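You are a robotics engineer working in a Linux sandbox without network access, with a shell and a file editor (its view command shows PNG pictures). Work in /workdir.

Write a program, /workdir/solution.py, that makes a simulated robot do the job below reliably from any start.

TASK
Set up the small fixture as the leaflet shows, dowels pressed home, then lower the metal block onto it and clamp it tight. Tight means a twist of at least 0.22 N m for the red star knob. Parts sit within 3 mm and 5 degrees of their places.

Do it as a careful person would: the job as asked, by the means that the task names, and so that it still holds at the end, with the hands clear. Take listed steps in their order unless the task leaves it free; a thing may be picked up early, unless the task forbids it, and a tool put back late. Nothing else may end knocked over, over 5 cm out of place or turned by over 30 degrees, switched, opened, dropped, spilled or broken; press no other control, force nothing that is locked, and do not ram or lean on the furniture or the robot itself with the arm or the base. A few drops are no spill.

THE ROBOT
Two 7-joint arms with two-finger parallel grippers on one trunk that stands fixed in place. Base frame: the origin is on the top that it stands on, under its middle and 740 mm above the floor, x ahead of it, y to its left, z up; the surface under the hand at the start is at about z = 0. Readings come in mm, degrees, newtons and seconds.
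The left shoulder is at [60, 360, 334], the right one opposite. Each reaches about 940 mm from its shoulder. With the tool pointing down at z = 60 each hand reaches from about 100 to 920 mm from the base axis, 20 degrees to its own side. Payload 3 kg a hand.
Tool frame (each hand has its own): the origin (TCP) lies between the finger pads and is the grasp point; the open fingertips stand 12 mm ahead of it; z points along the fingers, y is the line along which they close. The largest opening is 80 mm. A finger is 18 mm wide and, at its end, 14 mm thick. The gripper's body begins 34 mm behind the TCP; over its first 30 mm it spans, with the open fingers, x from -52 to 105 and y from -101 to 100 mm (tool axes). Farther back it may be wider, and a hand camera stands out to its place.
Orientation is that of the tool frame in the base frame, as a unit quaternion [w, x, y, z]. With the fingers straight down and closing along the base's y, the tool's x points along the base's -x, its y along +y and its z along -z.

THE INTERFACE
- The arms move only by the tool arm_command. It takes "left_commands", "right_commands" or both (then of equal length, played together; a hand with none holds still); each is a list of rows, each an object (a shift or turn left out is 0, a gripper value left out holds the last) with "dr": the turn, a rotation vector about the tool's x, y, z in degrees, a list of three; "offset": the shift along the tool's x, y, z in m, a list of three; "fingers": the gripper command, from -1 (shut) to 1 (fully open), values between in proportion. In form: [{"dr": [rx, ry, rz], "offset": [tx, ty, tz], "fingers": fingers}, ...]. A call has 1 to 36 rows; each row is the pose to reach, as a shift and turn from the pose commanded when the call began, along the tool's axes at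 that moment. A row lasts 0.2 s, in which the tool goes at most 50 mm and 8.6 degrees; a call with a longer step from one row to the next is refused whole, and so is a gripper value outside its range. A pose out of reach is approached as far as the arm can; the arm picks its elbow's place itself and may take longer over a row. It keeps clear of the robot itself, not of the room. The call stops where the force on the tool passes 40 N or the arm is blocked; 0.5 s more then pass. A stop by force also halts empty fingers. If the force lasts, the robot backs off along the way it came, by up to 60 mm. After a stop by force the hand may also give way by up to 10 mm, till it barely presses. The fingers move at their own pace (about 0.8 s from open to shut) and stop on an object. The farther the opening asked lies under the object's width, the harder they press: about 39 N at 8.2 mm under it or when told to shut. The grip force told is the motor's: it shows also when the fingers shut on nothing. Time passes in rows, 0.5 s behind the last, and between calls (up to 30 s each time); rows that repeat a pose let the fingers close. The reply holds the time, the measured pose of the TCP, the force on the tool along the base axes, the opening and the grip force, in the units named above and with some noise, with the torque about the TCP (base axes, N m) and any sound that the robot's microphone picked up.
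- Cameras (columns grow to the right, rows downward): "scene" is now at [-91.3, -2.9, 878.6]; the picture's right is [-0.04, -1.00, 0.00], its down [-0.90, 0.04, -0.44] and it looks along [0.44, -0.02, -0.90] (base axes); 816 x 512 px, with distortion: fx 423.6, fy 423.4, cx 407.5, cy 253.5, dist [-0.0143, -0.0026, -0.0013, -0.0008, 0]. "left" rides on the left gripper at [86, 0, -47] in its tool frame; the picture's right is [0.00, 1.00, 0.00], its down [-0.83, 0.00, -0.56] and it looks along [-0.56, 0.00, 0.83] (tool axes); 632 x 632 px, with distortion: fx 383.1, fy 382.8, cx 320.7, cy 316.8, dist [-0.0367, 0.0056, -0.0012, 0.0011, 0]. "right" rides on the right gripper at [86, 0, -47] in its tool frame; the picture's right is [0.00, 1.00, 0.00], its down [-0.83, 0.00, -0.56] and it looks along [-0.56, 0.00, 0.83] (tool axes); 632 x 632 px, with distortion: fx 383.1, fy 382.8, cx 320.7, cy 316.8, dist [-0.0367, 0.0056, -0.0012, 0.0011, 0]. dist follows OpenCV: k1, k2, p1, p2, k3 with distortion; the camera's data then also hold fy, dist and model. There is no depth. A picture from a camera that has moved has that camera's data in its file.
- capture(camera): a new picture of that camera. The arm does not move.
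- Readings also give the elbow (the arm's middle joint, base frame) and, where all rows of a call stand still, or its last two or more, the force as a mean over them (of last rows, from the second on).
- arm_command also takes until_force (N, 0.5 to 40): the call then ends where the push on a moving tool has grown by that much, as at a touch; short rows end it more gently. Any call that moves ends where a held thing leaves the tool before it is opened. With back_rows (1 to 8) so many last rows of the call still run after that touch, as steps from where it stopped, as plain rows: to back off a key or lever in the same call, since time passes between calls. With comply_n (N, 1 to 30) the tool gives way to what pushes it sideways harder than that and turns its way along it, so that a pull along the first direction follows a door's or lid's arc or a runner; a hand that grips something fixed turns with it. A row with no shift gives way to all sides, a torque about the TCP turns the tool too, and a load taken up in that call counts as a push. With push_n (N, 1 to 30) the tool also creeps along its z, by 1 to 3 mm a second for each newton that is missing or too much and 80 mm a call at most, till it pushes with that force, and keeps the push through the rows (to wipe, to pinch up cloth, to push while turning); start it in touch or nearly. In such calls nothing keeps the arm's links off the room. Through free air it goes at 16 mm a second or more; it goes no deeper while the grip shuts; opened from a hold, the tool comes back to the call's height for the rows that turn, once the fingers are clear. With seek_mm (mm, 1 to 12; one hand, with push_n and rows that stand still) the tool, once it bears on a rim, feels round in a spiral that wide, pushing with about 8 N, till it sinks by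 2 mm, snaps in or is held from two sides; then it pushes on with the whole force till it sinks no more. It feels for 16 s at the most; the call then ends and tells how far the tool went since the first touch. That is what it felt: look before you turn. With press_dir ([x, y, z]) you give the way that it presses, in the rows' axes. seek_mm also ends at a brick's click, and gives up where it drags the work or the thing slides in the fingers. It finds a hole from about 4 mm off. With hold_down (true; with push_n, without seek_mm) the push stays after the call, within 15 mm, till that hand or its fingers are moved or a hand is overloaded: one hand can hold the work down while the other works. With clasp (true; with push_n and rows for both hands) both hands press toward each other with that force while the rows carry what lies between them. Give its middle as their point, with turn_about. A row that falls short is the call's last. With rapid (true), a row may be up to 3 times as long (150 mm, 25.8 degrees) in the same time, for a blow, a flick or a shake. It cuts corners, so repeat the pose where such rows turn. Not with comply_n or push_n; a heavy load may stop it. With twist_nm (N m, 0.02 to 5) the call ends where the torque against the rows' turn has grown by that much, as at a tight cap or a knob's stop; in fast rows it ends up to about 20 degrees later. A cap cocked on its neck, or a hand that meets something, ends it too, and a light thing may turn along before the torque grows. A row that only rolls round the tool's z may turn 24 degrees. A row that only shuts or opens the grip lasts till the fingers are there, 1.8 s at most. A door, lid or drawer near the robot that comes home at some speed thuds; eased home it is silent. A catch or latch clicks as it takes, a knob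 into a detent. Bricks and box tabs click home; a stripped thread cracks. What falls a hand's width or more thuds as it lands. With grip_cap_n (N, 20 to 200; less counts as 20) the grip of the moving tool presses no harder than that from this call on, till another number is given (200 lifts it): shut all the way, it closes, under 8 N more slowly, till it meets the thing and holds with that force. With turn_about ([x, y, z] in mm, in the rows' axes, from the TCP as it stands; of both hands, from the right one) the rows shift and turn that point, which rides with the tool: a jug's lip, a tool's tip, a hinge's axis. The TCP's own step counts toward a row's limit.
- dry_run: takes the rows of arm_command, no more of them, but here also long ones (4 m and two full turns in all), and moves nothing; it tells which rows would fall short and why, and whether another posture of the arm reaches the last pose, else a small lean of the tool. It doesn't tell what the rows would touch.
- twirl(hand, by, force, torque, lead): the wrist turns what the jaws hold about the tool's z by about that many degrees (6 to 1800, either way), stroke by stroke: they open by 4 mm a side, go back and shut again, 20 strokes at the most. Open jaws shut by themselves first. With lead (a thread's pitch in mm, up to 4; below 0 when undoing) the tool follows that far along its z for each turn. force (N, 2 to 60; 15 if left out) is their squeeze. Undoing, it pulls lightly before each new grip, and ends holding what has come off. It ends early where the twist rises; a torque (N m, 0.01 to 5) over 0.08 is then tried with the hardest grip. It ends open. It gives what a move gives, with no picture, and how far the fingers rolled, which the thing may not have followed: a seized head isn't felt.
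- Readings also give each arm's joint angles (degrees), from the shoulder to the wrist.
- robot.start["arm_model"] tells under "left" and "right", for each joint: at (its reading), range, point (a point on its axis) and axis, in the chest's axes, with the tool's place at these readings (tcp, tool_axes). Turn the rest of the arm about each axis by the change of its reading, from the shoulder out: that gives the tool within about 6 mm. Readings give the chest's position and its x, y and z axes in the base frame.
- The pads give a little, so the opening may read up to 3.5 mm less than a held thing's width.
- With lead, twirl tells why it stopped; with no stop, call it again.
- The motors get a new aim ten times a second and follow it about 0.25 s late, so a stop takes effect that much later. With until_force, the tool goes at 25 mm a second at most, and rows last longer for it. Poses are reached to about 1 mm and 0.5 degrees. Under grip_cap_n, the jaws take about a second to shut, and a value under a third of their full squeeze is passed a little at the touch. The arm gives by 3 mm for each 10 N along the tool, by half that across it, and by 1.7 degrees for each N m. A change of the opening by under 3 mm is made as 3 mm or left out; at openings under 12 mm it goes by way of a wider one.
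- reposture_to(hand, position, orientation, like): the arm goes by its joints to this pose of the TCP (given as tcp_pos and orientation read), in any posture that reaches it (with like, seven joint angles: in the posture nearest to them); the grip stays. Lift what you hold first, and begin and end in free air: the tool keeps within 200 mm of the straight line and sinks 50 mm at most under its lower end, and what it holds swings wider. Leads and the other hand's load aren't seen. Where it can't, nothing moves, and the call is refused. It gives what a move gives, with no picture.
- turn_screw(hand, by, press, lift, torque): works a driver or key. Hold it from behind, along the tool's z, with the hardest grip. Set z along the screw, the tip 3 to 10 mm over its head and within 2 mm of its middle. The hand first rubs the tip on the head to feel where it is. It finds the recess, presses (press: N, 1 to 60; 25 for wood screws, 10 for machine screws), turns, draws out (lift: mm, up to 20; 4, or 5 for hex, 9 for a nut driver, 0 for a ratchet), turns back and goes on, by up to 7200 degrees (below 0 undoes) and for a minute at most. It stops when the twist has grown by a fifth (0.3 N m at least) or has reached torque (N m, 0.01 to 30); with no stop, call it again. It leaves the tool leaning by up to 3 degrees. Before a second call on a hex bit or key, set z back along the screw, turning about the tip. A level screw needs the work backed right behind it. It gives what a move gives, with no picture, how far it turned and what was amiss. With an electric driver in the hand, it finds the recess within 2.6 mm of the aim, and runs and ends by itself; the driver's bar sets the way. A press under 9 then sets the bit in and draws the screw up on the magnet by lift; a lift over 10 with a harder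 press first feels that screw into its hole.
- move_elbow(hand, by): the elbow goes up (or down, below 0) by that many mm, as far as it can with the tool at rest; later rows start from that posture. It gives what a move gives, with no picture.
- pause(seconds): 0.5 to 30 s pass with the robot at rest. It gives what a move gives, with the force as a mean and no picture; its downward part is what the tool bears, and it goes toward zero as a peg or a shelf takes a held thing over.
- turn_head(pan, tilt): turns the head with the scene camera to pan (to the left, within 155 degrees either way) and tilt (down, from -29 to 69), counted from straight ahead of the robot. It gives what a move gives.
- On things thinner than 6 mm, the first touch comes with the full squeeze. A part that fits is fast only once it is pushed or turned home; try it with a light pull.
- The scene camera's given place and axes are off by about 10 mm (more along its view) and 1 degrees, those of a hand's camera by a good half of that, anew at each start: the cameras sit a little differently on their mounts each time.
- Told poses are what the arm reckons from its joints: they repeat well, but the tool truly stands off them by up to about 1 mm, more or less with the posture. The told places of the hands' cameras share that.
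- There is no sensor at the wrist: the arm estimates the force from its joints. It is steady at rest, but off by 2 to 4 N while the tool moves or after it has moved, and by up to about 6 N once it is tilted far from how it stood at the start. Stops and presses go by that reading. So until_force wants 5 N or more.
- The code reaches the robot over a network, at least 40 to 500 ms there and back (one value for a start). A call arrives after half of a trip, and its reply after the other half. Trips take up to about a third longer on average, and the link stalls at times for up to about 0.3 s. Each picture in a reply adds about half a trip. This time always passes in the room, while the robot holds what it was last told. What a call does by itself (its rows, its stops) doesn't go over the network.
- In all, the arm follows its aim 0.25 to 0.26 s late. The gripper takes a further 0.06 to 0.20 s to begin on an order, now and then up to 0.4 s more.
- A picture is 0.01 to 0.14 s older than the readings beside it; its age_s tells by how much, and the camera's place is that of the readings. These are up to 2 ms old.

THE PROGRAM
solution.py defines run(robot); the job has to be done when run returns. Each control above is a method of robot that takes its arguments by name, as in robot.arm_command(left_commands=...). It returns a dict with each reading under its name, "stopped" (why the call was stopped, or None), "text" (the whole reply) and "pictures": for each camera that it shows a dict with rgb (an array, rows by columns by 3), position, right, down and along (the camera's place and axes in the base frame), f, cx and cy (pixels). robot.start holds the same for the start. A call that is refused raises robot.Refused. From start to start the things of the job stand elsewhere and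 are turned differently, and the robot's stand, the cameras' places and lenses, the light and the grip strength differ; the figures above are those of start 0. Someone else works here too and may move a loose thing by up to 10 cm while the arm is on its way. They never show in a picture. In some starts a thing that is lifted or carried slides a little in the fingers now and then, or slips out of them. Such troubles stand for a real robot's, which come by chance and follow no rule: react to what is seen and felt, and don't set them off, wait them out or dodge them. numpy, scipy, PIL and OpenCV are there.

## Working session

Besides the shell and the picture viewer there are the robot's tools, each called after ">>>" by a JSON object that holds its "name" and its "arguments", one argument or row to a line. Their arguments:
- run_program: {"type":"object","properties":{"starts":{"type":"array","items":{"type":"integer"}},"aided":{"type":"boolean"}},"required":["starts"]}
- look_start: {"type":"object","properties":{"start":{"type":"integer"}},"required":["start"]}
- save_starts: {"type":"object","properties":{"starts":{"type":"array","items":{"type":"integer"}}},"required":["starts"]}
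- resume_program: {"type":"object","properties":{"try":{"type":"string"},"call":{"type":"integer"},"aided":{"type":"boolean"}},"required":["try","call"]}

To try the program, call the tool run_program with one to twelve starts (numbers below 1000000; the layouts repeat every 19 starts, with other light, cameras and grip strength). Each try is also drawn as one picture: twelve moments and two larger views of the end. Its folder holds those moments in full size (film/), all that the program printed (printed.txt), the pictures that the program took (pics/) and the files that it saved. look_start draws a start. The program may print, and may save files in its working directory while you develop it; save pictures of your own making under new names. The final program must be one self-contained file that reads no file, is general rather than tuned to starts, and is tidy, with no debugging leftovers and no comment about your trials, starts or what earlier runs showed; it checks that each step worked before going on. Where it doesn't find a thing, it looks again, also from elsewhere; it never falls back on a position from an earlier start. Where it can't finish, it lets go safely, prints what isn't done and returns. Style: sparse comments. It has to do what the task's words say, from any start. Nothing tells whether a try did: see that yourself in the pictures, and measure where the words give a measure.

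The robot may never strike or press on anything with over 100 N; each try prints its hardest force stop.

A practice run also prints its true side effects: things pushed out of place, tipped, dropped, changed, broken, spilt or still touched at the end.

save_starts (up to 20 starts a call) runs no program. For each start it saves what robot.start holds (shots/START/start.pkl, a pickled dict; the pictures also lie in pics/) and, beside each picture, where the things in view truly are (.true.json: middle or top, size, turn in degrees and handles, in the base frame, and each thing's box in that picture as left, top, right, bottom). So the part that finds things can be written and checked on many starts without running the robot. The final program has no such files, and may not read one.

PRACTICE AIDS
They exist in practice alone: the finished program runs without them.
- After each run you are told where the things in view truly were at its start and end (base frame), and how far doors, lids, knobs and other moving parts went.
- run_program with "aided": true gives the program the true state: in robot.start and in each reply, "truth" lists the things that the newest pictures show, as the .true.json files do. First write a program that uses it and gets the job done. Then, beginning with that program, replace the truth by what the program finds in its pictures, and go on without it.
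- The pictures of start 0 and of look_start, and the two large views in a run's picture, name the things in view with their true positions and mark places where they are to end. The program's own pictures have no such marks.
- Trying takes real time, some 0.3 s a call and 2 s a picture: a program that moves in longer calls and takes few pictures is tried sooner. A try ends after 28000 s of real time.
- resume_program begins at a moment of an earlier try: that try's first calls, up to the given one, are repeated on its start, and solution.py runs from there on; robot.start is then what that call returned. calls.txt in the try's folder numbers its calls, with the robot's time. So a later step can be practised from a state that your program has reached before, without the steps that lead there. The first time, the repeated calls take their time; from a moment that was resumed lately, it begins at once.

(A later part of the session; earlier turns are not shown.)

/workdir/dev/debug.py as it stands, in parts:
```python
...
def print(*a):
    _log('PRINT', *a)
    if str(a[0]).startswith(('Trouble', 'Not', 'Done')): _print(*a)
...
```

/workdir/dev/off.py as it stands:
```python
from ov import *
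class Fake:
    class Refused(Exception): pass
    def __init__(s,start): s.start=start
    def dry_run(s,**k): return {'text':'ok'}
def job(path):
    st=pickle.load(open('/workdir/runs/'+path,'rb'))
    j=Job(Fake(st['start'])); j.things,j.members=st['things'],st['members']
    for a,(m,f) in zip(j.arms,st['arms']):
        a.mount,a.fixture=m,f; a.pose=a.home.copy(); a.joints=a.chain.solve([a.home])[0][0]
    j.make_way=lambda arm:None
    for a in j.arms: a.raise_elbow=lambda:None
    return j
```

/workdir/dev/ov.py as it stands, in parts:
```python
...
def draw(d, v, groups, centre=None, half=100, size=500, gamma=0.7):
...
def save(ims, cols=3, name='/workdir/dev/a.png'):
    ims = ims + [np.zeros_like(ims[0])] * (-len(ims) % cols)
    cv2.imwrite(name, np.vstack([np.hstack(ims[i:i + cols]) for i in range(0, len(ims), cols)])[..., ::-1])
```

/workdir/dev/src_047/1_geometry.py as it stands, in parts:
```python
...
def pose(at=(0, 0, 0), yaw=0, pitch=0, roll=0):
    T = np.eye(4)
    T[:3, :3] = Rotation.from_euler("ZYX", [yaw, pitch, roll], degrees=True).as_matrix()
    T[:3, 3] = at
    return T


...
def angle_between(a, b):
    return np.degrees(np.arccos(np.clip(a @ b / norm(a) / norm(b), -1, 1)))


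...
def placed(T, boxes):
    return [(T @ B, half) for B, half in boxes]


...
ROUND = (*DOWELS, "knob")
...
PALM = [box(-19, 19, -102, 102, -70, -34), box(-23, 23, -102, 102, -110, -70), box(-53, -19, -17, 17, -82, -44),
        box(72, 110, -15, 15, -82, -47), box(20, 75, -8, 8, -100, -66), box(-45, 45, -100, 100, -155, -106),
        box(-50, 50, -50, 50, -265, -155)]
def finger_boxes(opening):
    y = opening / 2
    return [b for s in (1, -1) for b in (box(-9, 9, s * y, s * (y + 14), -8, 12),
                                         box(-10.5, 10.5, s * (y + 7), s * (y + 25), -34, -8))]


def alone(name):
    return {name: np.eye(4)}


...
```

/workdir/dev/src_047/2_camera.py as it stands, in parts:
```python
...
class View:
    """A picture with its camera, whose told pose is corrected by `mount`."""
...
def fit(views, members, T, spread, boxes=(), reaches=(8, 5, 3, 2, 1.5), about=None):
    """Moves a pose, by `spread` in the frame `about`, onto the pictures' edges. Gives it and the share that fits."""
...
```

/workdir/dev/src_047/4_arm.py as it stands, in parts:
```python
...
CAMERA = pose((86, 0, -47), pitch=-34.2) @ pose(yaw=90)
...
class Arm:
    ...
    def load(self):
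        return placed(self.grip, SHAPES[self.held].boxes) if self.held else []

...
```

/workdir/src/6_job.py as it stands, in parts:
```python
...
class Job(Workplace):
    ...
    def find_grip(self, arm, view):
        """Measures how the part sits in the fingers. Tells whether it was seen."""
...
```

```bash
cd /workdir/dev && cat > t70.py <<'E'
from off import *
import itertools
d,v=load('048_start120',24)
print(d['truth'] and [t for t in d['truth'] if 'thin' in t['name']])
T0=d['tool']@d['grip']
print(T0[:3,3],T0[:3,2])
j=job('048_start120/state_thin_124.st'); a=j.arms[1]
a.pose,a.grip,a.held=d['tool'],d['grip'],'thin'
for tilt in (0,-5,5,-10,10,-16,16):
  for slide in (0,-3,3):
    start = a.pose @ pose(CAMERA[:3, 1] * slide, pitch=tilt) @ a.grip
    T,s=fit([v],alone('thin'),start,[1, 1, 1, 0.3, 2, 0.3],(),(9,6,3,2,1.5),a.pose)
    print(tilt,slide,round(s,2),T[:3,3],T[:3,2])
j.find_grip(a,v)
T1=a.pose@a.grip
print(T1[:3,3],T1[:3,2])
save([draw(d,v,[],T0[:3,3],110),draw(d,v,[(alone('thin'),T0,(0,255,0))],T0[:3,3],110),draw(d,v,[(alone('thin'),T1,(255,0,0))],T0[:3,3],110)])
E
python3 t70.py
```

```text
[{'name': 'thin dowel', 'centre': [275.0, 33.0, 109.0], 'size': [12.0, 12.0, 28.0], 'yaw': 126.0, 'tilt': 0, 'foot_top_z': [95.0, 123.0]}]
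[275.37  32.71 107.95] [0. 0. 1.]
0 0 0.67 [274.4   33.28 108.26] [-0.    0.01  1.  ]
0 -3 0.17 [277.21  31.16 109.5 ] [ 0.01 -0.    1.  ]
0 3 0.62 [274.5   33.14 107.4 ] [-0.    0.01  1.  ]
-5 0 0.58 [274.74  33.19 107.24] [ 0.02 -0.01  1.  ]
-5 -3 0.17 [275.45  32.75 108.09] [ 0.08 -0.07  0.99]
-5 3 0.61 [274.84  33.06 106.56] [ 0.02 -0.01  1.  ]
5 0 0.6 [275.12  32.66 108.22] [-0.06  0.07  1.  ]
5 -3 0.14 [279.23  29.23 111.57] [-0.07  0.07  0.99]
5 3 0.62 [274.43  33.17 107.87] [-0.01  0.02  1.  ]
-10 0 0.51 [273.65  33.73 106.24] [ 0.14 -0.13  0.98]
-10 -3 0.2 [275.73  32.28 107.81] [ 0.13 -0.12  0.98]
-10 3 0.38 [272.2   35.2  104.78] [ 0.17 -0.16  0.97]
10 0 0.42 [275.71  32.04 109.82] [-0.11  0.12  0.99]
10 -3 0.18 [279.46  29.65 112.17] [-0.12  0.12  0.99]
10 3 0.57 [274.99  32.49 108.11] [-0.07  0.08  0.99]
-16 0 0.76 [272.57  34.68 105.65] [ 0.25 -0.24  0.94]
-16 -3 0.23 [275.82  31.63 107.56] [ 0.18 -0.17  0.97]
-16 3 0.42 [272.26  35.25 104.1 ] [ 0.18 -0.17  0.97]
16 0 0.35 [275.76  31.27 110.84] [-0.16  0.16  0.97]
16 -3 0.22 [277.56  29.62 112.55] [-0.2   0.2   0.96]
16 3 0.37 [275.23  31.93 110.22] [-0.19  0.2   0.96]
[272.57  34.68 105.65] [ 0.25 -0.24  0.94]
```

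View /workdir/dev/a.png

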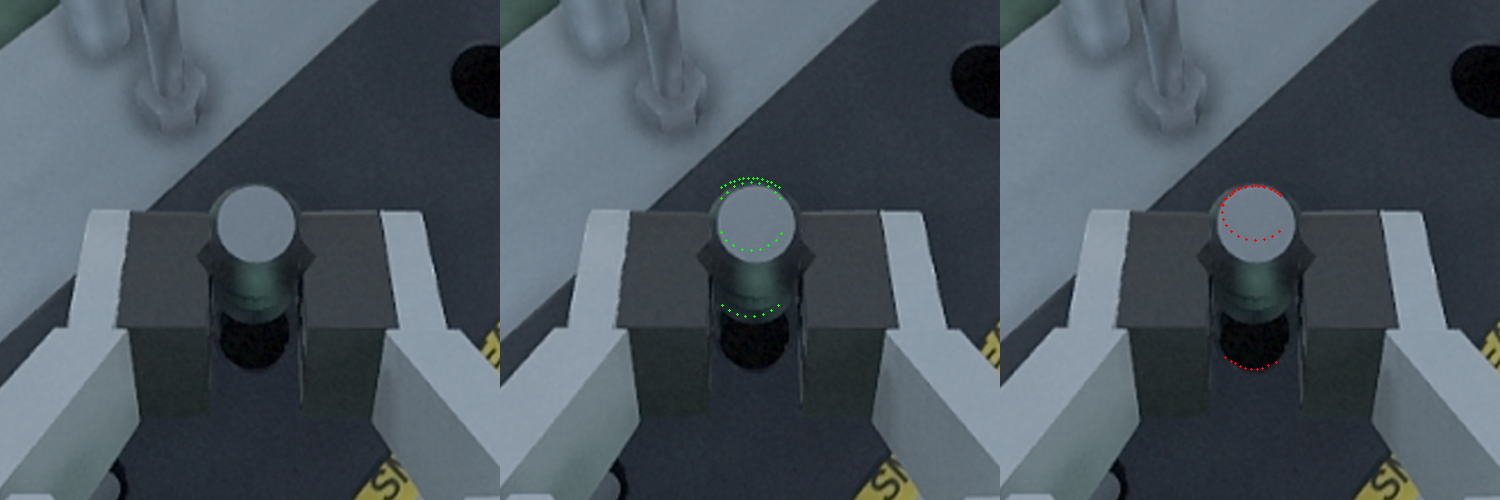

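```bash
cd /workdir/dev && cat > t71.py <<'E'
from off import *
import itertools, os, sys
from multiprocessing import Pool
N={'thin':'thin dowel','thick':'thick dowel','knob':'red star knob','plate':'pallet plate','block':'metal block','strap':'clamp strap'}
def one(f):
    d=pickle.load(open(f,'rb'))
    name=d['held']
    if name not in ('thin','thick') or not d['truth'] or d['opening']<5: return None
    t=[t for t in d['truth'] if t['name']==N[name]]
    if not t: return None
    t=t[0]
    v=View(d['pic'], d['mount'], placed(d['tool'], PALM[:1] + finger_boxes(d['opening'])))
    res=[]
    for slide in (0,-3,3,-7,7):
      for side,tilt in itertools.product((0,-2.5,2.5),(0,-5,5,-10,10,-16,16)):
        start = d['tool'] @ pose(CAMERA[:3, 1] * slide+(0,side,0), pitch=tilt) @ d['grip']
        T,s=fit([v],alone(name),start,[1, 1, 1, 0.3, 2, 0.3],(),(9,6,3,2,1.5),d['tool'])
        res.append((slide,side,tilt,s,T))
    return f,name,t,d['tool'],d['grip'],res
if __name__=='__main__':
    fs=[f for f in sorted(glob.glob('/workdir/runs/0[34]*/*_watch.pkl'))]
    print(len(fs))
    with Pool(os.cpu_count()) as p: out=[r for r in p.map(one,fs,4) if r]
    pickle.dump(out,open('w71.pkl','wb')); print(len(out))
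E
nproc; time OMP_NUM_THREADS=1 OPENBLAS_NUM_THREADS=1 python3 t71.py
```

```text
2
515
161
real	2m42.332s
user	5m11.881s
sys	0m1.045s
```

```bash
cd /workdir/dev && cat > t72.py <<'E'
from off import *
out=pickle.load(open('w71.pkl','rb'))
def choose(res,k,k2=0):
    part,fits=None,0
    cur=None
    for slide in (0,-3,3,-7,7):
        if fits>=0.8: break
        for s_,side,tilt,s,T in res:
            if s_!=slide: continue
            if s-abs(tilt)/k>fits+0.02: part,fits=T,s-abs(tilt)/k
    return part,fits
for f,name,t,tool_,grip,res in out:
    P=tool_@grip
    c=np.array(t['centre']); 
    row=[]
    for k in (300,100):
        T,q=choose(res,k)
        row.append((round(q,2),round(float(norm(T[:3,3]-c)),1),round(float(min(angle_between(T[:3,2],Z),angle_between(T[:3,2],-Z))),1)))
    pt=round(float(min(angle_between(P[:3,2],Z),angle_between(P[:3,2],-Z))),1)
    if t['tilt']>2 or any(r[1]>2 or abs(r[2]-t['tilt'])>3 for r in row) or norm(P[:3,3]-c)>2.5:
        print(f[14:],name,'true tilt',t['tilt'],'prior off',round(float(norm(P[:3,3]-c)),1),pt,row)
E
python3 t72.py
```

```text
031_start38/020_r_watch.pkl thin true tilt 180 prior off 3.0 0.1 [(0.87, 1.7, 3.1), (0.85, 1.8, 0.3)]
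031_start42/021_r_watch.pkl thin true tilt 180 prior off 3.1 0.2 [(0.93, 2.0, 0.7), (0.93, 2.0, 0.7)]
031_start42/027_l_watch.pkl thick true tilt 180 prior off 3.2 0.2 [(0.92, 1.4, 0.9), (0.92, 1.4, 0.9)]
031_start45/027_l_watch.pkl thick true tilt 180 prior off 1.4 0.3 [(0.93, 1.0, 3.1), (0.89, 1.1, 0.2)]
031_start46/020_l_watch.pkl thin true tilt 0 prior off 1.8 0.2 [(0.96, 1.2, 4.0), (0.93, 1.2, 4.0)]
031_start46/026_r_watch.pkl thick true tilt 179 prior off 0.7 0.5 [(0.86, 1.3, 0.5), (0.86, 1.3, 0.5)]
031_start48/037_l_watch.pkl thin true tilt 1 prior off 1.5 0.3 [(0.96, 1.6, 4.6), (0.93, 1.5, 1.0)]
031_start48/043_l_watch.pkl thick true tilt 2 prior off 1.3 0.4 [(0.91, 1.5, 6.1), (0.89, 1.5, 1.0)]
031_start52/029_l_watch.pkl thin true tilt 179 prior off 1.1 0.4 [(0.67, 1.1, 0.3), (0.67, 1.1, 0.3)]
031_start52/035_r_watch.pkl thick true tilt 0 prior off 2.6 0.3 [(0.98, 0.9, 2.5), (0.95, 0.9, 2.5)]
031_start53/027_l_watch.pkl thin true tilt 180 prior off 1.0 0.2 [(0.96, 1.4, 4.9), (0.93, 1.4, 4.9)]
031_start53/061_r_watch.pkl thick true tilt 180 prior off 0.5 0.0 [(0.73, 1.2, 1.0), (0.73, 1.2, 1.0)]
031_start54/030_r_watch.pkl thin true tilt 180 prior off 0.9 0.2 [(0.95, 1.6, 7.4), (0.89, 1.5, 4.1)]
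031_start54/067_l_watch.pkl thick true tilt 0 prior off 2.5 0.1 [(0.98, 1.5, 3.4), (0.95, 1.5, 3.4)]
031_start55/024_l_watch.pkl thin true tilt 179 prior off 1.3 0.1 [(0.85, 0.7, 3.8), (0.81, 0.7, 3.8)]
031_start55/034_l_watch.pkl thick true tilt 0 prior off 0.3 0.3 [(0.98, 1.0, 3.5), (0.95, 1.0, 3.5)]
031_start56/024_r_watch.pkl thin true tilt 180 prior off 1.8 0.3 [(0.92, 1.2, 3.9), (0.87, 1.5, 0.3)]
031_start56/034_l_watch.pkl thick true tilt 180 prior off 0.9 0.2 [(0.93, 1.2, 4.1), (0.89, 1.2, 4.1)]
034_start57/020_r_watch.pkl thin true tilt 179 prior off 2.3 0.1 [(0.9, 0.8, 3.7), (0.88, 0.7, 0.1)]
034_start57/026_l_watch.pkl thick true tilt 0 prior off 1.0 0.3 [(0.94, 0.7, 3.7), (0.91, 0.7, 3.7)]
034_start59/021_l_watch.pkl thin true tilt 180 prior off 2.3 0.3 [(0.94, 1.0, 3.5), (0.9, 1.1, 0.4)]
034_start60/028_r_watch.pkl thin true tilt 179 prior off 2.1 0.1 [(0.85, 0.9, 6.5), (0.82, 0.9, 0.2)]
034_start61/021_r_watch.pkl thin true tilt 180 prior off 3.0 0.1 [(0.9, 1.8, 4.8), (0.87, 1.8, 4.8)]
034_start63/025_r_watch.pkl thin true tilt 1 prior off 2.0 0.4 [(0.52, 2.4, 4.1), (0.48, 2.4, 4.1)]
034_start71/026_l_watch.pkl thin true tilt 1 prior off 1.2 0.2 [(0.9, 1.9, 4.2), (0.85, 2.0, 0.8)]
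034_start90/026_l_watch.pkl thin true tilt 180 prior off 1.3 0.2 [(0.87, 1.4, 0.1), (0.87, 1.4, 0.1)]
037_start63/010_l_watch.pkl thick true tilt 0 prior off 0.8 0.3 [(0.97, 1.2, 3.4), (0.93, 1.2, 3.4)]
038_start109/022_l_watch.pkl thin true tilt 180 prior off 1.9 0.1 [(0.74, 1.2, 1.3), (0.71, 2.2, 0.5)]
038_start109/028_r_watch.pkl thick true tilt 0 prior off 1.5 0.1 [(0.93, 2.5, 2.9), (0.9, 2.6, 0.9)]
038_start58/020_r_watch.pkl thin true tilt 0 prior off 0.5 0.2 [(0.93, 1.1, 7.8), (0.87, 1.1, 4.5)]
038_start58/033_l_watch.pkl thick true tilt 176 prior off 2.5 0.1 [(0.95, 1.2, 6.3), (0.88, 1.2, 6.3)]
038_start64/041_r_watch.pkl thin true tilt 180 prior off 3.2 0.3 [(0.88, 1.1, 1.3), (0.88, 1.1, 1.3)]
038_start64/047_l_watch.pkl thick true tilt 180 prior off 2.6 0.4 [(0.9, 0.6, 2.0), (0.87, 0.6, 2.0)]
038_start65/027_l_watch.pkl thin true tilt 0 prior off 1.6 0.4 [(0.85, 0.8, 8.2), (0.8, 0.8, 4.4)]
038_start65/033_r_watch.pkl thick true tilt 178 prior off 0.9 0.1 [(0.78, 2.1, 7.3), (0.76, 2.0, 1.4)]
038_start67/032_l_watch.pkl thick true tilt 0 prior off 0.7 0.3 [(0.95, 1.4, 6.1), (0.91, 1.5, 1.2)]
038_start68/029_r_watch.pkl thin true tilt 180 prior off 1.7 0.1 [(0.84, 0.6, 3.7), (0.8, 0.3, 1.6)]
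038_start69/033_l_watch.pkl thin true tilt 179 prior off 1.7 0.5 [(0.93, 2.5, 1.0), (0.93, 2.5, 1.0)]
038_start69/034_l_watch.pkl thin true tilt 178 prior off 2.6 0.2 [(0.96, 2.8, 4.2), (0.96, 3.0, 0.6)]
038_start69/048_r_watch.pkl thick true tilt 180 prior off 0.7 0.1 [(0.66, 1.5, 1.4), (0.62, 1.5, 1.4)]
038_start70/020_r_watch.pkl thin true tilt 180 prior off 1.4 0.5 [(0.78, 1.9, 1.5), (0.78, 1.9, 1.5)]
038_start72/020_l_watch.pkl thin true tilt 180 prior off 1.9 0.1 [(0.87, 1.8, 7.6), (0.82, 1.9, 4.2)]
038_start72/041_l_watch.pkl thick true tilt 176 prior off 2.6 0.1 [(0.8, 2.3, 4.0), (0.81, 2.2, 2.9)]
038_start73/021_r_watch.pkl thin true tilt 179 prior off 1.8 0.4 [(0.89, 0.7, 3.0), (0.85, 0.7, 3.0)]
040_start109/040_r_watch.pkl thick true tilt 1 prior off 3.6 0.2 [(0.83, 2.0, 1.2), (0.83, 2.0, 1.2)]
040_start66/024_l_watch.pkl thin true tilt 178 prior off 1.0 0.3 [(0.92, 0.7, 8.2), (0.9, 0.8, 4.8)]
040_start75/042_r_watch.pkl thin true tilt 176 prior off 1.8 0.3 [(0.9, 1.1, 4.1), (0.9, 1.3, 0.6)]
040_start75/066_l_watch.pkl thick true tilt 180 prior off 0.3 0.2 [(0.97, 0.4, 2.9), (0.93, 0.4, 2.9)]
040_start76/020_r_watch.pkl thin true tilt 179 prior off 1.4 0.4 [(0.96, 1.7, 4.6), (0.95, 1.9, 1.1)]
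040_start76/033_l_watch.pkl thick true tilt 180 prior off 1.2 0.3 [(0.89, 1.4, 2.3), (0.86, 1.3, 1.0)]
040_start77/037_l_watch.pkl thick true tilt 179 prior off 3.4 0.2 [(0.84, 1.4, 0.2), (0.84, 1.4, 0.2)]
040_start79/024_r_watch.pkl thin true tilt 179 prior off 0.7 0.2 [(0.82, 2.0, 3.7), (0.79, 2.0, 3.7)]
040_start79/042_l_watch.pkl thick true tilt 180 prior off 1.4 0.2 [(0.75, 2.1, 1.0), (0.75, 2.1, 1.0)]
040_start80/025_r_watch.pkl thin true tilt 180 prior off 1.6 0.4 [(0.71, 1.8, 0.6), (0.71, 1.8, 0.6)]
040_start80/031_l_watch.pkl thick true tilt 179 prior off 1.8 0.4 [(0.91, 0.9, 0.3), (0.91, 0.9, 0.3)]
040_start81/024_r_watch.pkl thin true tilt 179 prior off 0.4 0.4 [(0.92, 0.8, 4.8), (0.87, 0.5, 1.2)]
040_start81/037_l_watch.pkl thick true tilt 178 prior off 1.3 0.5 [(0.93, 1.5, 0.5), (0.93, 1.5, 0.5)]
040_start82/036_r_watch.pkl thick true tilt 177 prior off 3.0 0.2 [(0.75, 3.7, 4.2), (0.75, 3.7, 4.2)]
044_start78/062_l_watch.pkl thin true tilt 179 prior off 1.2 0.3 [(0.93, 1.1, 0.4), (0.93, 1.1, 0.4)]
044_start78/080_r_watch.pkl thick true tilt 179 prior off 1.2 0.3 [(0.92, 2.4, 3.2), (0.89, 2.4, 3.2)]
045_start83/041_r_watch.pkl thin true tilt 176 prior off 2.1 0.3 [(0.89, 0.8, 3.8), (0.85, 0.8, 3.8)]
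045_start83/047_l_watch.pkl thick true tilt 179 prior off 2.1 0.1 [(0.95, 1.9, 2.6), (0.9, 1.7, 0.4)]
045_start84/020_l_watch.pkl thin true tilt 0 prior off 0.9 0.3 [(0.92, 0.7, 3.3), (0.89, 0.7, 3.3)]
045_start84/026_r_watch.pkl thick true tilt 179 prior off 0.7 0.1 [(0.83, 2.0, 0.7), (0.83, 2.0, 0.7)]
045_start85/024_l_watch.pkl thin true tilt 0 prior off 1.4 0.4 [(0.93, 1.2, 7.2), (0.87, 1.1, 3.9)]
045_start85/030_l_watch.pkl thick true tilt 1 prior off 2.1 0.3 [(0.88, 2.1, 0.6), (0.88, 2.1, 0.6)]
045_start86/021_l_watch.pkl thin true tilt 0 prior off 1.5 0.2 [(0.89, 1.0, 7.7), (0.84, 1.1, 4.7)]
045_start86/027_l_watch.pkl thick true tilt 0 prior off 0.8 0.4 [(0.92, 1.9, 6.3), (0.84, 2.1, 1.7)]
045_start87/024_l_watch.pkl thin true tilt 179 prior off 1.1 0.2 [(0.94, 0.5, 3.5), (0.91, 0.5, 3.5)]
045_start88/026_l_watch.pkl thin true tilt 0 prior off 1.0 0.4 [(0.87, 1.2, 10.0), (0.83, 1.3, 2.0)]
045_start88/027_l_watch.pkl thin true tilt 6 prior off 2.1 0.3 [(0.85, 2.2, 3.4), (0.81, 1.9, 0.3)]
045_start88/037_l_watch.pkl thick true tilt 0 prior off 1.6 0.2 [(0.95, 1.1, 5.0), (0.89, 1.1, 5.0)]
045_start89/026_r_watch.pkl thin true tilt 180 prior off 0.4 0.2 [(0.71, 1.8, 0.5), (0.71, 1.8, 0.5)]
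045_start89/057_l_watch.pkl thick true tilt 178 prior off 0.8 0.2 [(0.95, 1.5, 3.3), (0.91, 1.5, 3.3)]
045_start91/027_l_watch.pkl thin true tilt 179 prior off 0.9 0.1 [(0.94, 0.6, 8.2), (0.93, 0.8, 4.9)]
045_start91/037_l_watch.pkl thick true tilt 0 prior off 0.6 0.2 [(0.9, 1.4, 5.8), (0.83, 1.4, 5.8)]
045_start92/020_r_watch.pkl thin true tilt 179 prior off 1.6 0.3 [(0.86, 1.1, 4.6), (0.82, 1.1, 4.6)]
045_start93/022_l_watch.pkl thin true tilt 180 prior off 0.6 0.1 [(0.91, 1.0, 0.3), (0.91, 1.0, 0.3)]
045_start93/039_l_watch.pkl thick true tilt 179 prior off 1.4 0.3 [(0.86, 1.6, 0.1), (0.86, 1.6, 0.1)]
045_start94/050_r_watch.pkl thin true tilt 180 prior off 0.7 0.1 [(0.72, 1.2, 1.1), (0.72, 0.4, 0.3)]
045_start94/060_l_watch.pkl thick true tilt 176 prior off 1.5 0.3 [(0.88, 1.3, 5.2), (0.85, 1.3, 5.2)]
045_start95/020_r_watch.pkl thin true tilt 179 prior off 3.2 0.3 [(0.89, 0.8, 4.5), (0.86, 0.8, 4.5)]
045_start95/026_l_watch.pkl thick true tilt 0 prior off 2.5 0.5 [(0.95, 1.3, 2.4), (0.92, 1.3, 2.4)]
047_start100/038_l_watch.pkl thick true tilt 0 prior off 2.5 0.2 [(0.94, 1.3, 1.8), (0.91, 1.3, 1.8)]
047_start101/032_l_watch.pkl thin true tilt 180 prior off 2.2 0.2 [(0.83, 1.1, 1.5), (0.83, 1.2, 0.4)]
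047_start102/028_r_watch.pkl thin true tilt 1 prior off 0.6 0.3 [(0.92, 1.5, 8.9), (0.86, 1.5, 8.9)]
047_start102/029_r_watch.pkl thin true tilt 10 prior off 1.2 0.2 [(0.94, 1.1, 0.6), (0.94, 1.1, 0.6)]
047_start102/035_l_watch.pkl thick true tilt 179 prior off 1.0 0.2 [(0.86, 0.3, 2.7), (0.81, 0.4, 0.1)]
047_start103/033_r_watch.pkl thick true tilt 180 prior off 2.9 0.4 [(0.88, 1.3, 0.5), (0.88, 1.3, 0.5)]
047_start104/049_l_watch.pkl thin true tilt 179 prior off 1.9 0.4 [(0.86, 1.2, 3.9), (0.83, 1.2, 3.9)]
047_start104/063_l_watch.pkl thick true tilt 177 prior off 1.7 0.2 [(0.87, 0.8, 1.0), (0.87, 0.8, 1.0)]
047_start105/041_l_watch.pkl thick true tilt 6 prior off 1.5 0.3 [(0.82, 0.9, 7.6), (0.83, 1.2, 9.0)]
047_start106/024_l_watch.pkl thin true tilt 180 prior off 0.8 0.4 [(0.94, 0.8, 3.7), (0.91, 0.8, 3.7)]
047_start96/021_r_watch.pkl thin true tilt 0 prior off 0.6 0.2 [(0.68, 2.4, 5.5), (0.65, 2.7, 0.8)]
047_start96/027_r_watch.pkl thick true tilt 1 prior off 1.5 0.4 [(0.71, 2.2, 0.9), (0.71, 2.2, 0.9)]
047_start97/022_l_watch.pkl thin true tilt 180 prior off 2.6 0.2 [(0.81, 0.9, 4.4), (0.76, 0.9, 1.0)]
047_start98/025_r_watch.pkl thin true tilt 0 prior off 0.2 0.2 [(0.92, 1.3, 4.4), (0.89, 2.0, 0.6)]
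047_start98/031_l_watch.pkl thick true tilt 0 prior off 1.4 0.1 [(0.77, 2.3, 2.1), (0.76, 2.6, 1.0)]
047_start99/025_r_watch.pkl thin true tilt 179 prior off 2.6 0.2 [(0.9, 1.6, 3.2), (0.85, 1.7, 0.3)]
047_start99/031_l_watch.pkl thick true tilt 180 prior off 1.3 0.0 [(0.9, 1.4, 0.0), (0.9, 1.4, 0.0)]
048_start108/021_r_watch.pkl thin true tilt 180 prior off 1.6 0.2 [(0.66, 1.6, 1.6), (0.66, 1.6, 1.6)]
048_start108/022_r_watch.pkl thin true tilt 179 prior off 1.4 0.5 [(0.74, 1.2, 0.5), (0.74, 1.2, 0.5)]
048_start110/049_l_watch.pkl thin true tilt 180 prior off 1.3 0.2 [(0.92, 0.9, 3.9), (0.87, 0.8, 0.9)]
048_start110/059_r_watch.pkl thick true tilt 180 prior off 1.3 0.2 [(0.95, 1.2, 2.1), (0.92, 1.2, 0.2)]
048_start111/021_r_watch.pkl thin true tilt 180 prior off 2.0 0.2 [(0.89, 1.6, 7.0), (0.85, 1.9, 3.9)]
048_start111/022_r_watch.pkl thin true tilt 172 prior off 1.6 0.5 [(1.0, 1.9, 1.4), (1.0, 1.9, 1.4)]
048_start111/045_r_watch.pkl thick true tilt 178 prior off 1.2 0.2 [(0.93, 1.8, 2.6), (0.93, 1.8, 2.6)]
048_start112/020_l_watch.pkl thin true tilt 180 prior off 1.9 0.3 [(0.84, 1.2, 1.0), (0.84, 1.2, 1.0)]
048_start113/025_r_watch.pkl thin true tilt 180 prior off 0.8 0.1 [(1.0, 0.6, 0.4), (1.0, 0.6, 0.4)]
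048_start113/035_l_watch.pkl thick true tilt 179 prior off 1.8 0.2 [(0.86, 1.4, 2.8), (0.83, 1.4, 2.8)]
048_start114/020_r_watch.pkl thin true tilt 180 prior off 0.7 0.3 [(0.89, 1.0, 1.1), (0.89, 1.0, 1.1)]
048_start114/026_l_watch.pkl thick true tilt 0 prior off 0.8 0.2 [(0.95, 1.2, 5.8), (0.89, 1.1, 3.0)]
048_start115/026_l_watch.pkl thick true tilt 0 prior off 0.8 0.2 [(0.93, 1.0, 3.5), (0.9, 1.0, 3.5)]
048_start116/051_l_watch.pkl thin true tilt 180 prior off 1.8 0.2 [(0.97, 1.2, 6.4), (0.89, 1.0, 0.2)]
048_start117/025_r_watch.pkl thin true tilt 1 prior off 2.2 0.3 [(0.82, 2.1, 3.5), (0.81, 1.9, 5.2)]
048_start117/026_r_watch.pkl thin true tilt 4 prior off 2.3 0.5 [(0.89, 2.1, 0.3), (0.89, 2.1, 0.3)]
048_start118/021_r_watch.pkl thin true tilt 180 prior off 0.7 0.1 [(0.74, 1.2, 0.9), (0.76, 1.1, 1.2)]
048_start118/027_l_watch.pkl thick true tilt 178 prior off 1.5 0.4 [(0.95, 1.1, 4.0), (0.92, 1.1, 4.0)]
048_start119/024_l_watch.pkl thin true tilt 0 prior off 1.5 0.3 [(0.94, 1.5, 3.4), (0.93, 1.5, 0.3)]
048_start120/024_r_watch.pkl thin true tilt 0 prior off 1.2 0.3 [(0.7, 4.5, 20.4), (0.67, 1.0, 0.7)]
```

```bash
cd /workdir/dev && cat > t73.py <<'E'
from off import *
out=pickle.load(open('w71.pkl','rb'))
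def choose(res,k):
    part,fits=None,0
    for slide in (0,-3,3,-7,7):
        if fits>=0.8: break
        for s_,side,tilt,s,T in res:
            if s_!=slide: continue
            if s-abs(tilt)/k>fits+0.02: part,fits=T,s-abs(tilt)/k
    return part,fits
for k in (300,100,60,40,1e-3):
    E=[];A=[];Q=[];B=[]
    for f,name,t,tool_,grip,res in out:
        tt=min(t['tilt'],180-t['tilt'])
        T,q=choose(res,k); Q.append(q)
        a=min(angle_between(T[:3,2],Z),angle_between(T[:3,2],-Z))
        if tt<=1:
            foot=T[:3,3]-14*T[:3,2]*np.sign(T[2,2])
            E.append(norm(foot[:2]-t['centre'][:2])); A.append(a)
        elif tt>=4: B.append((tt,round(a,1),round(q,2)))
    print(k,'foot err',np.percentile(E,[50,90,98,100]),'tilt',np.percentile(A,[50,90,98,100]),'q',np.percentile(Q,[0,2,10,50]))
    print('   ',B)
E
python3 t73.py
cat > t74.py <<'E'
from off import *
import itertools, os, sys
from multiprocessing import Pool
N={'thin':'thin dowel','thick':'thick dowel','knob':'red star knob','plate':'pallet plate','block':'metal block','strap':'clamp strap'}
def one(f):
    d=pickle.load(open(f,'rb'))
    name=d['held']
    if name in ('thin','thick') or not name or not d['truth'] or d['opening']<5: return None
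    t=[t for t in d['truth'] if t['name']==N[name]]
    if not t: return None
    t=t[0]
    v=View(d['pic'], d['mount'], placed(d['tool'], PALM[:1] + finger_boxes(d['opening'])))
    res=[]
    spread = [1, 1, 1, 0.3, 2, 0.3] if name in ROUND else [4, 1.5, 4, 0.5, 5, 0.5]
    for slide in (0,-3,3,-7,7):
      if res and max(r[3]-abs(r[2])/50 for r in res)>0.8: break
      for side,tilt in itertools.product((0,-2.5,2.5),(0,-5,5,-10,10,-16,16)):
        start = d['tool'] @ pose(CAMERA[:3, 1] * slide+(0,side,0), pitch=tilt) @ d['grip']
        T,s=fit([v],alone(name),start,spread,(),(9,6,3,2,1.5),d['tool'])
        res.append((slide,side,tilt,s,T))
    return f,name,t,d['tool'],d['grip'],res
if __name__=='__main__':
    fs=[f for f in sorted(glob.glob('/workdir/runs/04*/*_watch.pkl'))]
    print(len(fs))
    with Pool(os.cpu_count()) as p: out=[r for r in p.map(one,fs,4) if r]
    pickle.dump(out,open('w74.pkl','wb')); print(len(out))
E
time OMP_NUM_THREADS=1 OPENBLAS_NUM_THREADS=1 python3 t74.py
```

```text
300 foot err [1.13 1.84 2.49 7.8 ] tilt [ 2.36  6.13  8.34 20.37] q [0.52 0.66 0.74 0.9 ]
    [(4, np.float64(6.3), 0.95), (4, np.float64(4.0), 0.8), (4, np.float64(4.1), 0.9), (4, np.float64(3.8), 0.89), (6, np.float64(3.4), 0.85), (4, np.float64(5.2), 0.88), (10, np.float64(0.6), 0.94), (6, np.float64(7.6), 0.82), (8, np.float64(1.4), 1.0), (4, np.float64(0.3), 0.89)]
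100 foot err [1.01 1.77 2.38 2.88] tilt [1.01 4.09 5.09 8.94] q [0.48 0.65 0.73 0.87]
    [(4, np.float64(6.3), 0.88), (4, np.float64(2.9), 0.81), (4, np.float64(0.6), 0.9), (4, np.float64(3.8), 0.85), (6, np.float64(0.3), 0.81), (4, np.float64(5.2), 0.85), (10, np.float64(0.6), 0.94), (6, np.float64(9.0), 0.83), (8, np.float64(1.4), 1.0), (4, np.float64(0.3), 0.89)]
60 foot err [1.05 1.84 2.48 3.03] tilt [0.74 2.44 4.78 5.55] q [0.46 0.65 0.72 0.86]
    [(4, np.float64(1.8), 0.82), (4, np.float64(2.9), 0.81), (4, np.float64(0.6), 0.9), (4, np.float64(0.4), 0.81), (6, np.float64(0.3), 0.81), (4, np.float64(5.2), 0.82), (10, np.float64(0.6), 0.94), (6, np.float64(4.5), 0.78), (8, np.float64(1.4), 1.0), (4, np.float64(0.3), 0.89)]
40 foot err [1.05 1.83 2.48 3.03] tilt [0.66 1.66 3.44 6.85] q [0.46 0.63 0.72 0.86]
    [(4, np.float64(1.8), 0.82), (4, np.float64(2.9), 0.81), (4, np.float64(0.6), 0.9), (4, np.float64(0.4), 0.81), (6, np.float64(0.3), 0.81), (4, np.float64(2.3), 0.82), (10, np.float64(0.6), 0.94), (6, np.float64(4.5), 0.78), (8, np.float64(1.4), 1.0), (4, np.float64(0.3), 0.89)]
0.001 foot err [1.06 1.77 2.48 3.03] tilt [0.64 1.35 2.06 3.43] q [0.46 0.63 0.72 0.86]
    [(4, np.float64(1.8), 0.82), (4, np.float64(2.9), 0.81), (4, np.float64(0.6), 0.9), (4, np.float64(0.4), 0.81), (6, np.float64(0.3), 0.81), (4, np.float64(2.3), 0.82), (10, np.float64(0.6), 0.94), (6, np.float64(4.5), 0.78), (8, np.float64(1.4), 1.0), (4, np.float64(0.3), 0.89)]
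321
222
real	1m11.685s
user	2m19.435s
sys	0m0.559s
```

```bash
cd /workdir/dev && cat > t75.py <<'E'
from off import *
out=pickle.load(open('w74.pkl','rb'))
def choose(res,k):
    part,fits=None,0
    for slide in (0,-3,3,-7,7):
        if fits>=0.8: break
        for s_,side,tilt,s,T in res:
            if s_!=slide: continue
            if s-abs(tilt)/k>fits+0.02: part,fits=T,s-abs(tilt)/k
    return part,fits
for nm in ('plate','block','strap','knob'):
  for k in (300,100,50,1e-3):
    E=[];A=[];Q=[];B=[]
    for f,name,t,tool_,grip,res in out:
        if name!=nm: continue
        tt=min(t['tilt'],180-t['tilt'])
        T,q=choose(res,k); Q.append(q)
        a=min(angle_between(T[:3,2],Z),angle_between(T[:3,2],-Z))
        if tt<=1:
            E.append(norm(T[:2,3]-t['centre'][:2])); A.append(a)
        elif tt>=3: B.append((tt,round(float(a),1),round(q,2)))
    print(nm,k,len(E),'err',np.percentile(E,[50,90,100]),'tilt',np.percentile(A,[50,90,100]),'q',np.percentile(Q,[0,10,50]))
    print('   ',B)
E
python3 t75.py
```

```text
plate 300 38 err [1.28 2.2  6.44] tilt [0.41 0.75 3.39] q [0.24 0.78 0.89]
    [(4, 3.9, 0.93), (3, 2.5, 0.92), (4, 3.6, 0.89), (4, 3.8, 0.88), (11, 11.0, 0.94), (5, 5.4, 0.78), (6, 5.4, 0.89), (3, 2.5, 0.76), (8, 8.0, 0.91), (6, 5.1, 0.93), (10, 9.7, 0.78)]
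plate 100 38 err [1.28 2.2  2.75] tilt [0.41 0.73 0.9 ] q [0.22 0.75 0.89]
    [(4, 3.9, 0.93), (3, 2.5, 0.92), (4, 3.6, 0.85), (4, 3.8, 0.85), (11, 11.0, 0.91), (5, 5.4, 0.75), (6, 5.3, 0.88), (3, 2.5, 0.75), (8, 8.0, 0.88), (6, 5.1, 0.93), (10, 9.7, 0.71)]
plate 50 38 err [1.28 2.2  2.75] tilt [0.41 0.73 0.9 ] q [0.22 0.72 0.88]
    [(4, 3.9, 0.93), (3, 2.5, 0.92), (4, 3.6, 0.8), (4, 3.8, 0.8), (11, 11.0, 0.86), (5, 5.4, 0.7), (6, 5.3, 0.83), (3, 2.5, 0.75), (8, 8.0, 0.83), (6, 5.1, 0.93), (10, 9.7, 0.61)]
plate 0.001 38 err [1.28 2.2  2.75] tilt [0.41 0.73 0.9 ] q [0.22 0.38 0.88]
    [(4, 3.9, 0.93), (3, 2.5, 0.92), (4, 1.5, 0.38), (4, 2.6, 0.51), (11, 5.6, 0.31), (5, 1.6, 0.53), (6, 1.2, 0.29), (3, 2.5, 0.75), (8, 1.8, 0.26), (6, 5.1, 0.93), (10, 1.5, 0.33)]
block 300 48 err [1.04 1.64 2.74] tilt [0.35 0.81 1.06] q [0.18 0.74 0.87]
    [(10, 9.9, 0.8), (4, 3.9, 0.79), (7, 6.8, 0.78), (85, 12.3, 0.18), (3, 2.9, 0.89), (8, 7.7, 0.73), (4, 3.8, 0.93)]
block 100 48 err [1.05 1.73 5.51] tilt [0.36 0.88 1.06] q [0.12 0.72 0.84]
    [(10, 9.9, 0.76), (4, 3.9, 0.76), (7, 6.6, 0.75), (85, 12.3, 0.12), (3, 2.9, 0.89), (8, 7.7, 0.73), (4, 3.8, 0.93)]
block 50 48 err [1.05 1.85 5.51] tilt [0.36 0.92 1.67] q [0.12 0.7  0.8 ]
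    [(10, 9.9, 0.71), (4, 3.9, 0.71), (7, 6.6, 0.75), (85, 1.5, 0.12), (3, 2.9, 0.89), (8, 7.7, 0.73), (4, 3.8, 0.93)]
block 0.001 48 err [1.17 3.13 6.62] tilt [0.43 1.73 2.55] q [0.12 0.63 0.79]
    [(10, 6.8, 0.51), (4, 0.7, 0.44), (7, 6.6, 0.75), (85, 1.5, 0.12), (3, 2.9, 0.89), (8, 7.7, 0.73), (4, 3.8, 0.93)]
strap 300 52 err [1.22 1.95 2.5 ] tilt [0.45 0.85 1.19] q [0.72 0.79 0.82]
    []
strap 100 52 err [1.22 1.95 3.95] tilt [0.44 0.89 1.19] q [0.72 0.79 0.82]
    []
strap 50 52 err [1.22 1.95 3.95] tilt [0.44 0.89 1.19] q [0.72 0.79 0.82]
    []
strap 0.001 52 err [1.22 1.95 3.95] tilt [0.44 0.89 1.19] q [0.72 0.79 0.82]
    []
knob 300 59 err [1.34 2.21 2.61] tilt [0.48 1.16 2.51] q [0.79 0.85 0.95]
    []
knob 100 59 err [1.34 2.14 2.61] tilt [0.45 1.12 2.51] q [0.79 0.85 0.92]
    []
knob 50 59 err [1.34 2.02 2.61] tilt [0.45 1.27 1.73] q [0.79 0.82 0.92]
    []
knob 0.001 59 err [1.34 2.05 2.61] tilt [0.46 1.27 1.73] q [0.77 0.82 0.92]
    []
```

```bash
cd /workdir && sed -n 140,304p src/1_geometry.py; grep -n "def seats" -A8 src/*.py
```

```text
    return box(x - r, x + r, y - r, y + r, z0, z1)


def placed(T, boxes):
    return [(T @ B, half) for B, half in boxes]


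def skin(boxes, step):
    """Points that cover the faces of boxes."""
    found = []
    for B, half in boxes:
        grid = np.stack(np.meshgrid(*[np.linspace(-h, h, int(2 * h / step) + 2) for h in half]), -1).reshape(-1, 3)
        found.append(apply(B, grid[(np.abs(grid) > half - 1e-6).any(1)]))
    return np.vstack(found)


def distance(points, boxes):
    """How far the nearest of the points is from the boxes; below zero inside."""
    least = np.inf
    if len(points):
        for B, half in boxes:
            out = np.abs((points - B[:3, 3]) @ B[:3, :3]) - half
            least = min(least, (norm(np.maximum(out, 0), axis=1) + np.minimum(out.max(1), 0)).min())
    return least


def hidden(eye, points, boxes, grow):
    """Which points lie behind one of the boxes, seen from the eye."""
    behind = np.zeros(len(points), bool)
    for B, half in boxes:
        start = (eye - B[:3, 3]) @ B[:3, :3]
        if (np.abs(start) < half + grow).all():
            continue
        way = (points - eye) @ B[:3, :3] + 1e-9
        a, b = (-half - grow - start) / way, (half + grow - start) / way
        enter, leave = np.minimum(a, b).max(1), np.maximum(a, b).min(1)
        behind |= (enter < leave) & (enter < 1) & (leave > 0)
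    return behind


class Shape:
    """Boxes for collisions, a convex hull for the outline, and marks on the faces."""

    def __init__(self, boxes, hull=None, marks=(), step=5):
        self.boxes, self.hull = boxes, hull
        self.marks = np.vstack([np.zeros((0, 9)), *marks])
        self.half = boxes[0][1]
        self.points = skin(boxes, step)


def solid(half):
    return [(np.eye(4), np.array(half, float))]


def dowel(r):
    return Shape(solid((r, r, 14)), turned((-14, r - 2), (-10, r), (10, r), (14, r - 2)),
                 [on_face(face, circle(0, 0, 14, r - 2, 24)) for face in ("+z", "-z")])


PINS = ((0, 66), (-16, -66), (16, -66))
POST_TOP, PIN_TOP, PALLET_TOP, BLOCK_TOP, STRAP_TOP, STUD_TOP = 50, 60.5, 68, 126, 138, 158.5
STUD_X, HEEL_X, DOWEL_Y = 62, 92, 33
PLATE_HOLES = [(x, y, 4.3) for x, y in PINS] + [(0, DOWEL_Y, 6.1), (0, -DOWEL_Y, 8.1)]
STRAP_HOLES = [(7, 0, 4.7), (37, 0, 4.3)]
LEAFLET_BOARD = pose((76, 0, 135), pitch=-60)

BLOCK_TOP_MARKS = on_face("+z", rectangle(-26.3, 26.3, -50.3, 50.3, 29, 4),
                          rectangle(-17.1, 17.1, 21.1, 45.2, 29, 4, 0.25),
                          rectangle(-17.1, 17.1, -45.2, -21.1, 29, 4, 0.25))
FRONT_HOLES = [(z, y, 4) for y in (-43, 43) for z in (20.5, -3.5)]
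KNOB_RINGS = [(0, 0, 9.25), (0, 0, 4.3)]

SHAPES = {
    "fixture": Shape([box(-45, 108, -98, 98, 0, 10), post(STUD_X, 0, 7, 10, 18), post(STUD_X, 0, 4, 18, STUD_TOP),
                      post(HEEL_X, 0, 8, 10, BLOCK_TOP), post(HEEL_X, 0, 4, BLOCK_TOP, 137)]
                     + [post(x, y, 8, 10, POST_TOP) for x, y in PINS]
                     + [post(x, y, 4, POST_TOP, PIN_TOP) for x, y in PINS],
                     marks=[on_face("+z", rectangle(-44.9, 108.1, -97.5, 97.9, 9.4, 5),
                                    rectangle(-40.1, -28.1, -34.8, 35.2, 9.4, 3, 0.2))]),
    "leaflet": Shape([(LEAFLET_BOARD, np.array([152, 212, 3.0])), box(10, 195, -210, 210, 0, 4)],
                     apply(LEAFLET_BOARD, corners((150, 208, 1))), step=8),
    "holder": Shape(solid((22, 55, 8)), chamfered((22, 55, 8), 1)),
    "plate": Shape(solid((28, 79, 9)), chamfered((28, 79, 9), 0.6),
                   [holes("+z", 9, PLATE_HOLES), holes("-z", 9, PLATE_HOLES[:3])]),
    "thin": dowel(6),
    "thick": dowel(8),
    "block": Shape(solid((28, 52, 29)), chamfered((28, 52, 29), 1.7), [BLOCK_TOP_MARKS]),
    "strap": Shape(solid((49, 12, 6)), chamfered((49, 12, 6), 0.6),
                   [holes("+z", 6, STRAP_HOLES), holes("-z", 6, np.multiply(STRAP_HOLES, (-1, 1, 1)))]),
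    "knob": Shape(solid((19, 19, 11.5)), None, [holes("+z", 11.5, KNOB_RINGS)]),
    "whole block": Shape(solid((28, 52, 29)), chamfered((28, 52, 29), 1.7), [
        BLOCK_TOP_MARKS, holes("-z", 29, [(0, -DOWEL_Y, 8.5), (0, DOWEL_Y, 6.5)]),
        holes("-x", 28, FRONT_HOLES + [(5, -14, 10), (5, 15, 12)]),
        holes("+x", 28, [(-4.5, -14.5, 12), (-4.5, 14.5, 12)]),
        holes("+y", 52, [(0, -8, 11)]), holes("-y", 52, [(0, 8, 11)])]),
    "whole knob": Shape(solid((19, 19, 11.5)), lobed((-4, 15.7), (-1, 18), (8, 18), (11.5, 16)),
                        [holes(face, 11.5, KNOB_RINGS) for face in ("+z", "-z")]),
}
# The points on which a part can rest. The knob's hub is no part of its outline.
BODIES = {name: shape.hull for name, shape in SHAPES.items()}
BODIES["knob"] = np.vstack([BODIES["whole knob"], turned((-11.5, 9))])
DOWELS = ("thin", "thick")
ROUND = (*DOWELS, "knob")
SEATS = {
    "plate": pose((0, 0, POST_TOP + 9)),
    "thin": pose((0, DOWEL_Y, PALLET_TOP)),
    "thick": pose((0, -DOWEL_Y, PALLET_TOP)),
    "block": pose((0, 0, PALLET_TOP + 29)),
    "strap": pose((STUD_X - 7, 0, BLOCK_TOP + 6)),
    "knob": pose((STUD_X, 0, STRAP_TOP + 11.5)),
}

# The quarter turns that a part needs to lie right, with its x, y, +z or -z up.
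QUARTER_TURNS = {"plate": (2, 1, 0, 2), "block": (2, 1, 0, 2), "strap": (1, 2, 0, 0), "knob": (1, 1, 0, 2),
                 "thin": (0, 0, 1, 1), "thick": (0, 0, 1, 1)}

PALM = [box(-19, 19, -102, 102, -70, -34), box(-23, 23, -102, 102, -110, -70), box(-53, -19, -17, 17, -82, -44),
        box(72, 110, -15, 15, -82, -47), box(20, 75, -8, 8, -100, -66), box(-45, 45, -100, 100, -155, -106),
        box(-50, 50, -50, 50, -265, -155)]


def finger_boxes(opening):
    y = opening / 2
    return [b for s in (1, -1) for b in (box(-9, 9, s * y, s * (y + 14), -8, 12),
                                         box(-10.5, 10.5, s * (y + 7), s * (y + 25), -34, -8))]


def alone(name):
    return {name: np.eye(4)}


def whole(name):
    """The name of the shape that shows a part from all sides."""
    return "whole " + name if "whole " + name in SHAPES else name


def boxes_of(things):
    return [b for name, T in things.items() for b in placed(T, SHAPES[name].boxes)]


def lying(name, x, y, yaw):
    """The pose of a loose thing on the table."""
    if name in DOWELS:
        return pose((x, y, SHAPES[name].half[0]), yaw, 90)
    return pose((x, y, 0 if name in ("fixture", "leaflet") else SHAPES[name].half[2]), yaw)


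def turns_left(name, up):
    """How many quarter turns a part needs to lie right when this direction in it points up."""
    side = np.abs(up).argmax()
    return QUARTER_TURNS[name][side + (side == 2 and up[2] < 0)]


def lies_level(name, T):
    """Whether a part has its right attitude, on the table or on something else."""
    tilt = angle_between(T[:3, 2] * np.sign(T[2, 2] + 1e-9), Z)
    return turns_left(name, T[2, :3]) == 0 and abs(tilt - 90 * (name in DOWELS)) < 8


def on_table(name, T):
    return raised(T, lying(name, 0, 0, 0)[2, 3] - T[2, 3])


def lies_right(name, T):
    return lies_level(name, T) and abs(on_table(name, T)[2, 3] - T[2, 3]) < 3
src/5_plan.py:136:def seats(name):
src/5_plan.py-137-    """The poses in the fixture in which a part may be let go."""
src/5_plan.py-138-    if name in DOWELS:
src/5_plan.py-139-        return [pose((*SEATS[name][:2, 3], PALLET_TOP + 14 - DOWEL_START), yaw) for yaw in range(0, 360, 15)]
src/5_plan.py-140-    if name == "knob":
src/5_plan.py-141-        return [SEATS[name] @ pose(yaw=yaw) for yaw in range(0, 360, 30)]
src/5_plan.py-142-    return [SEATS[name]]
src/5_plan.py-143-
src/5_plan.py-144-
```

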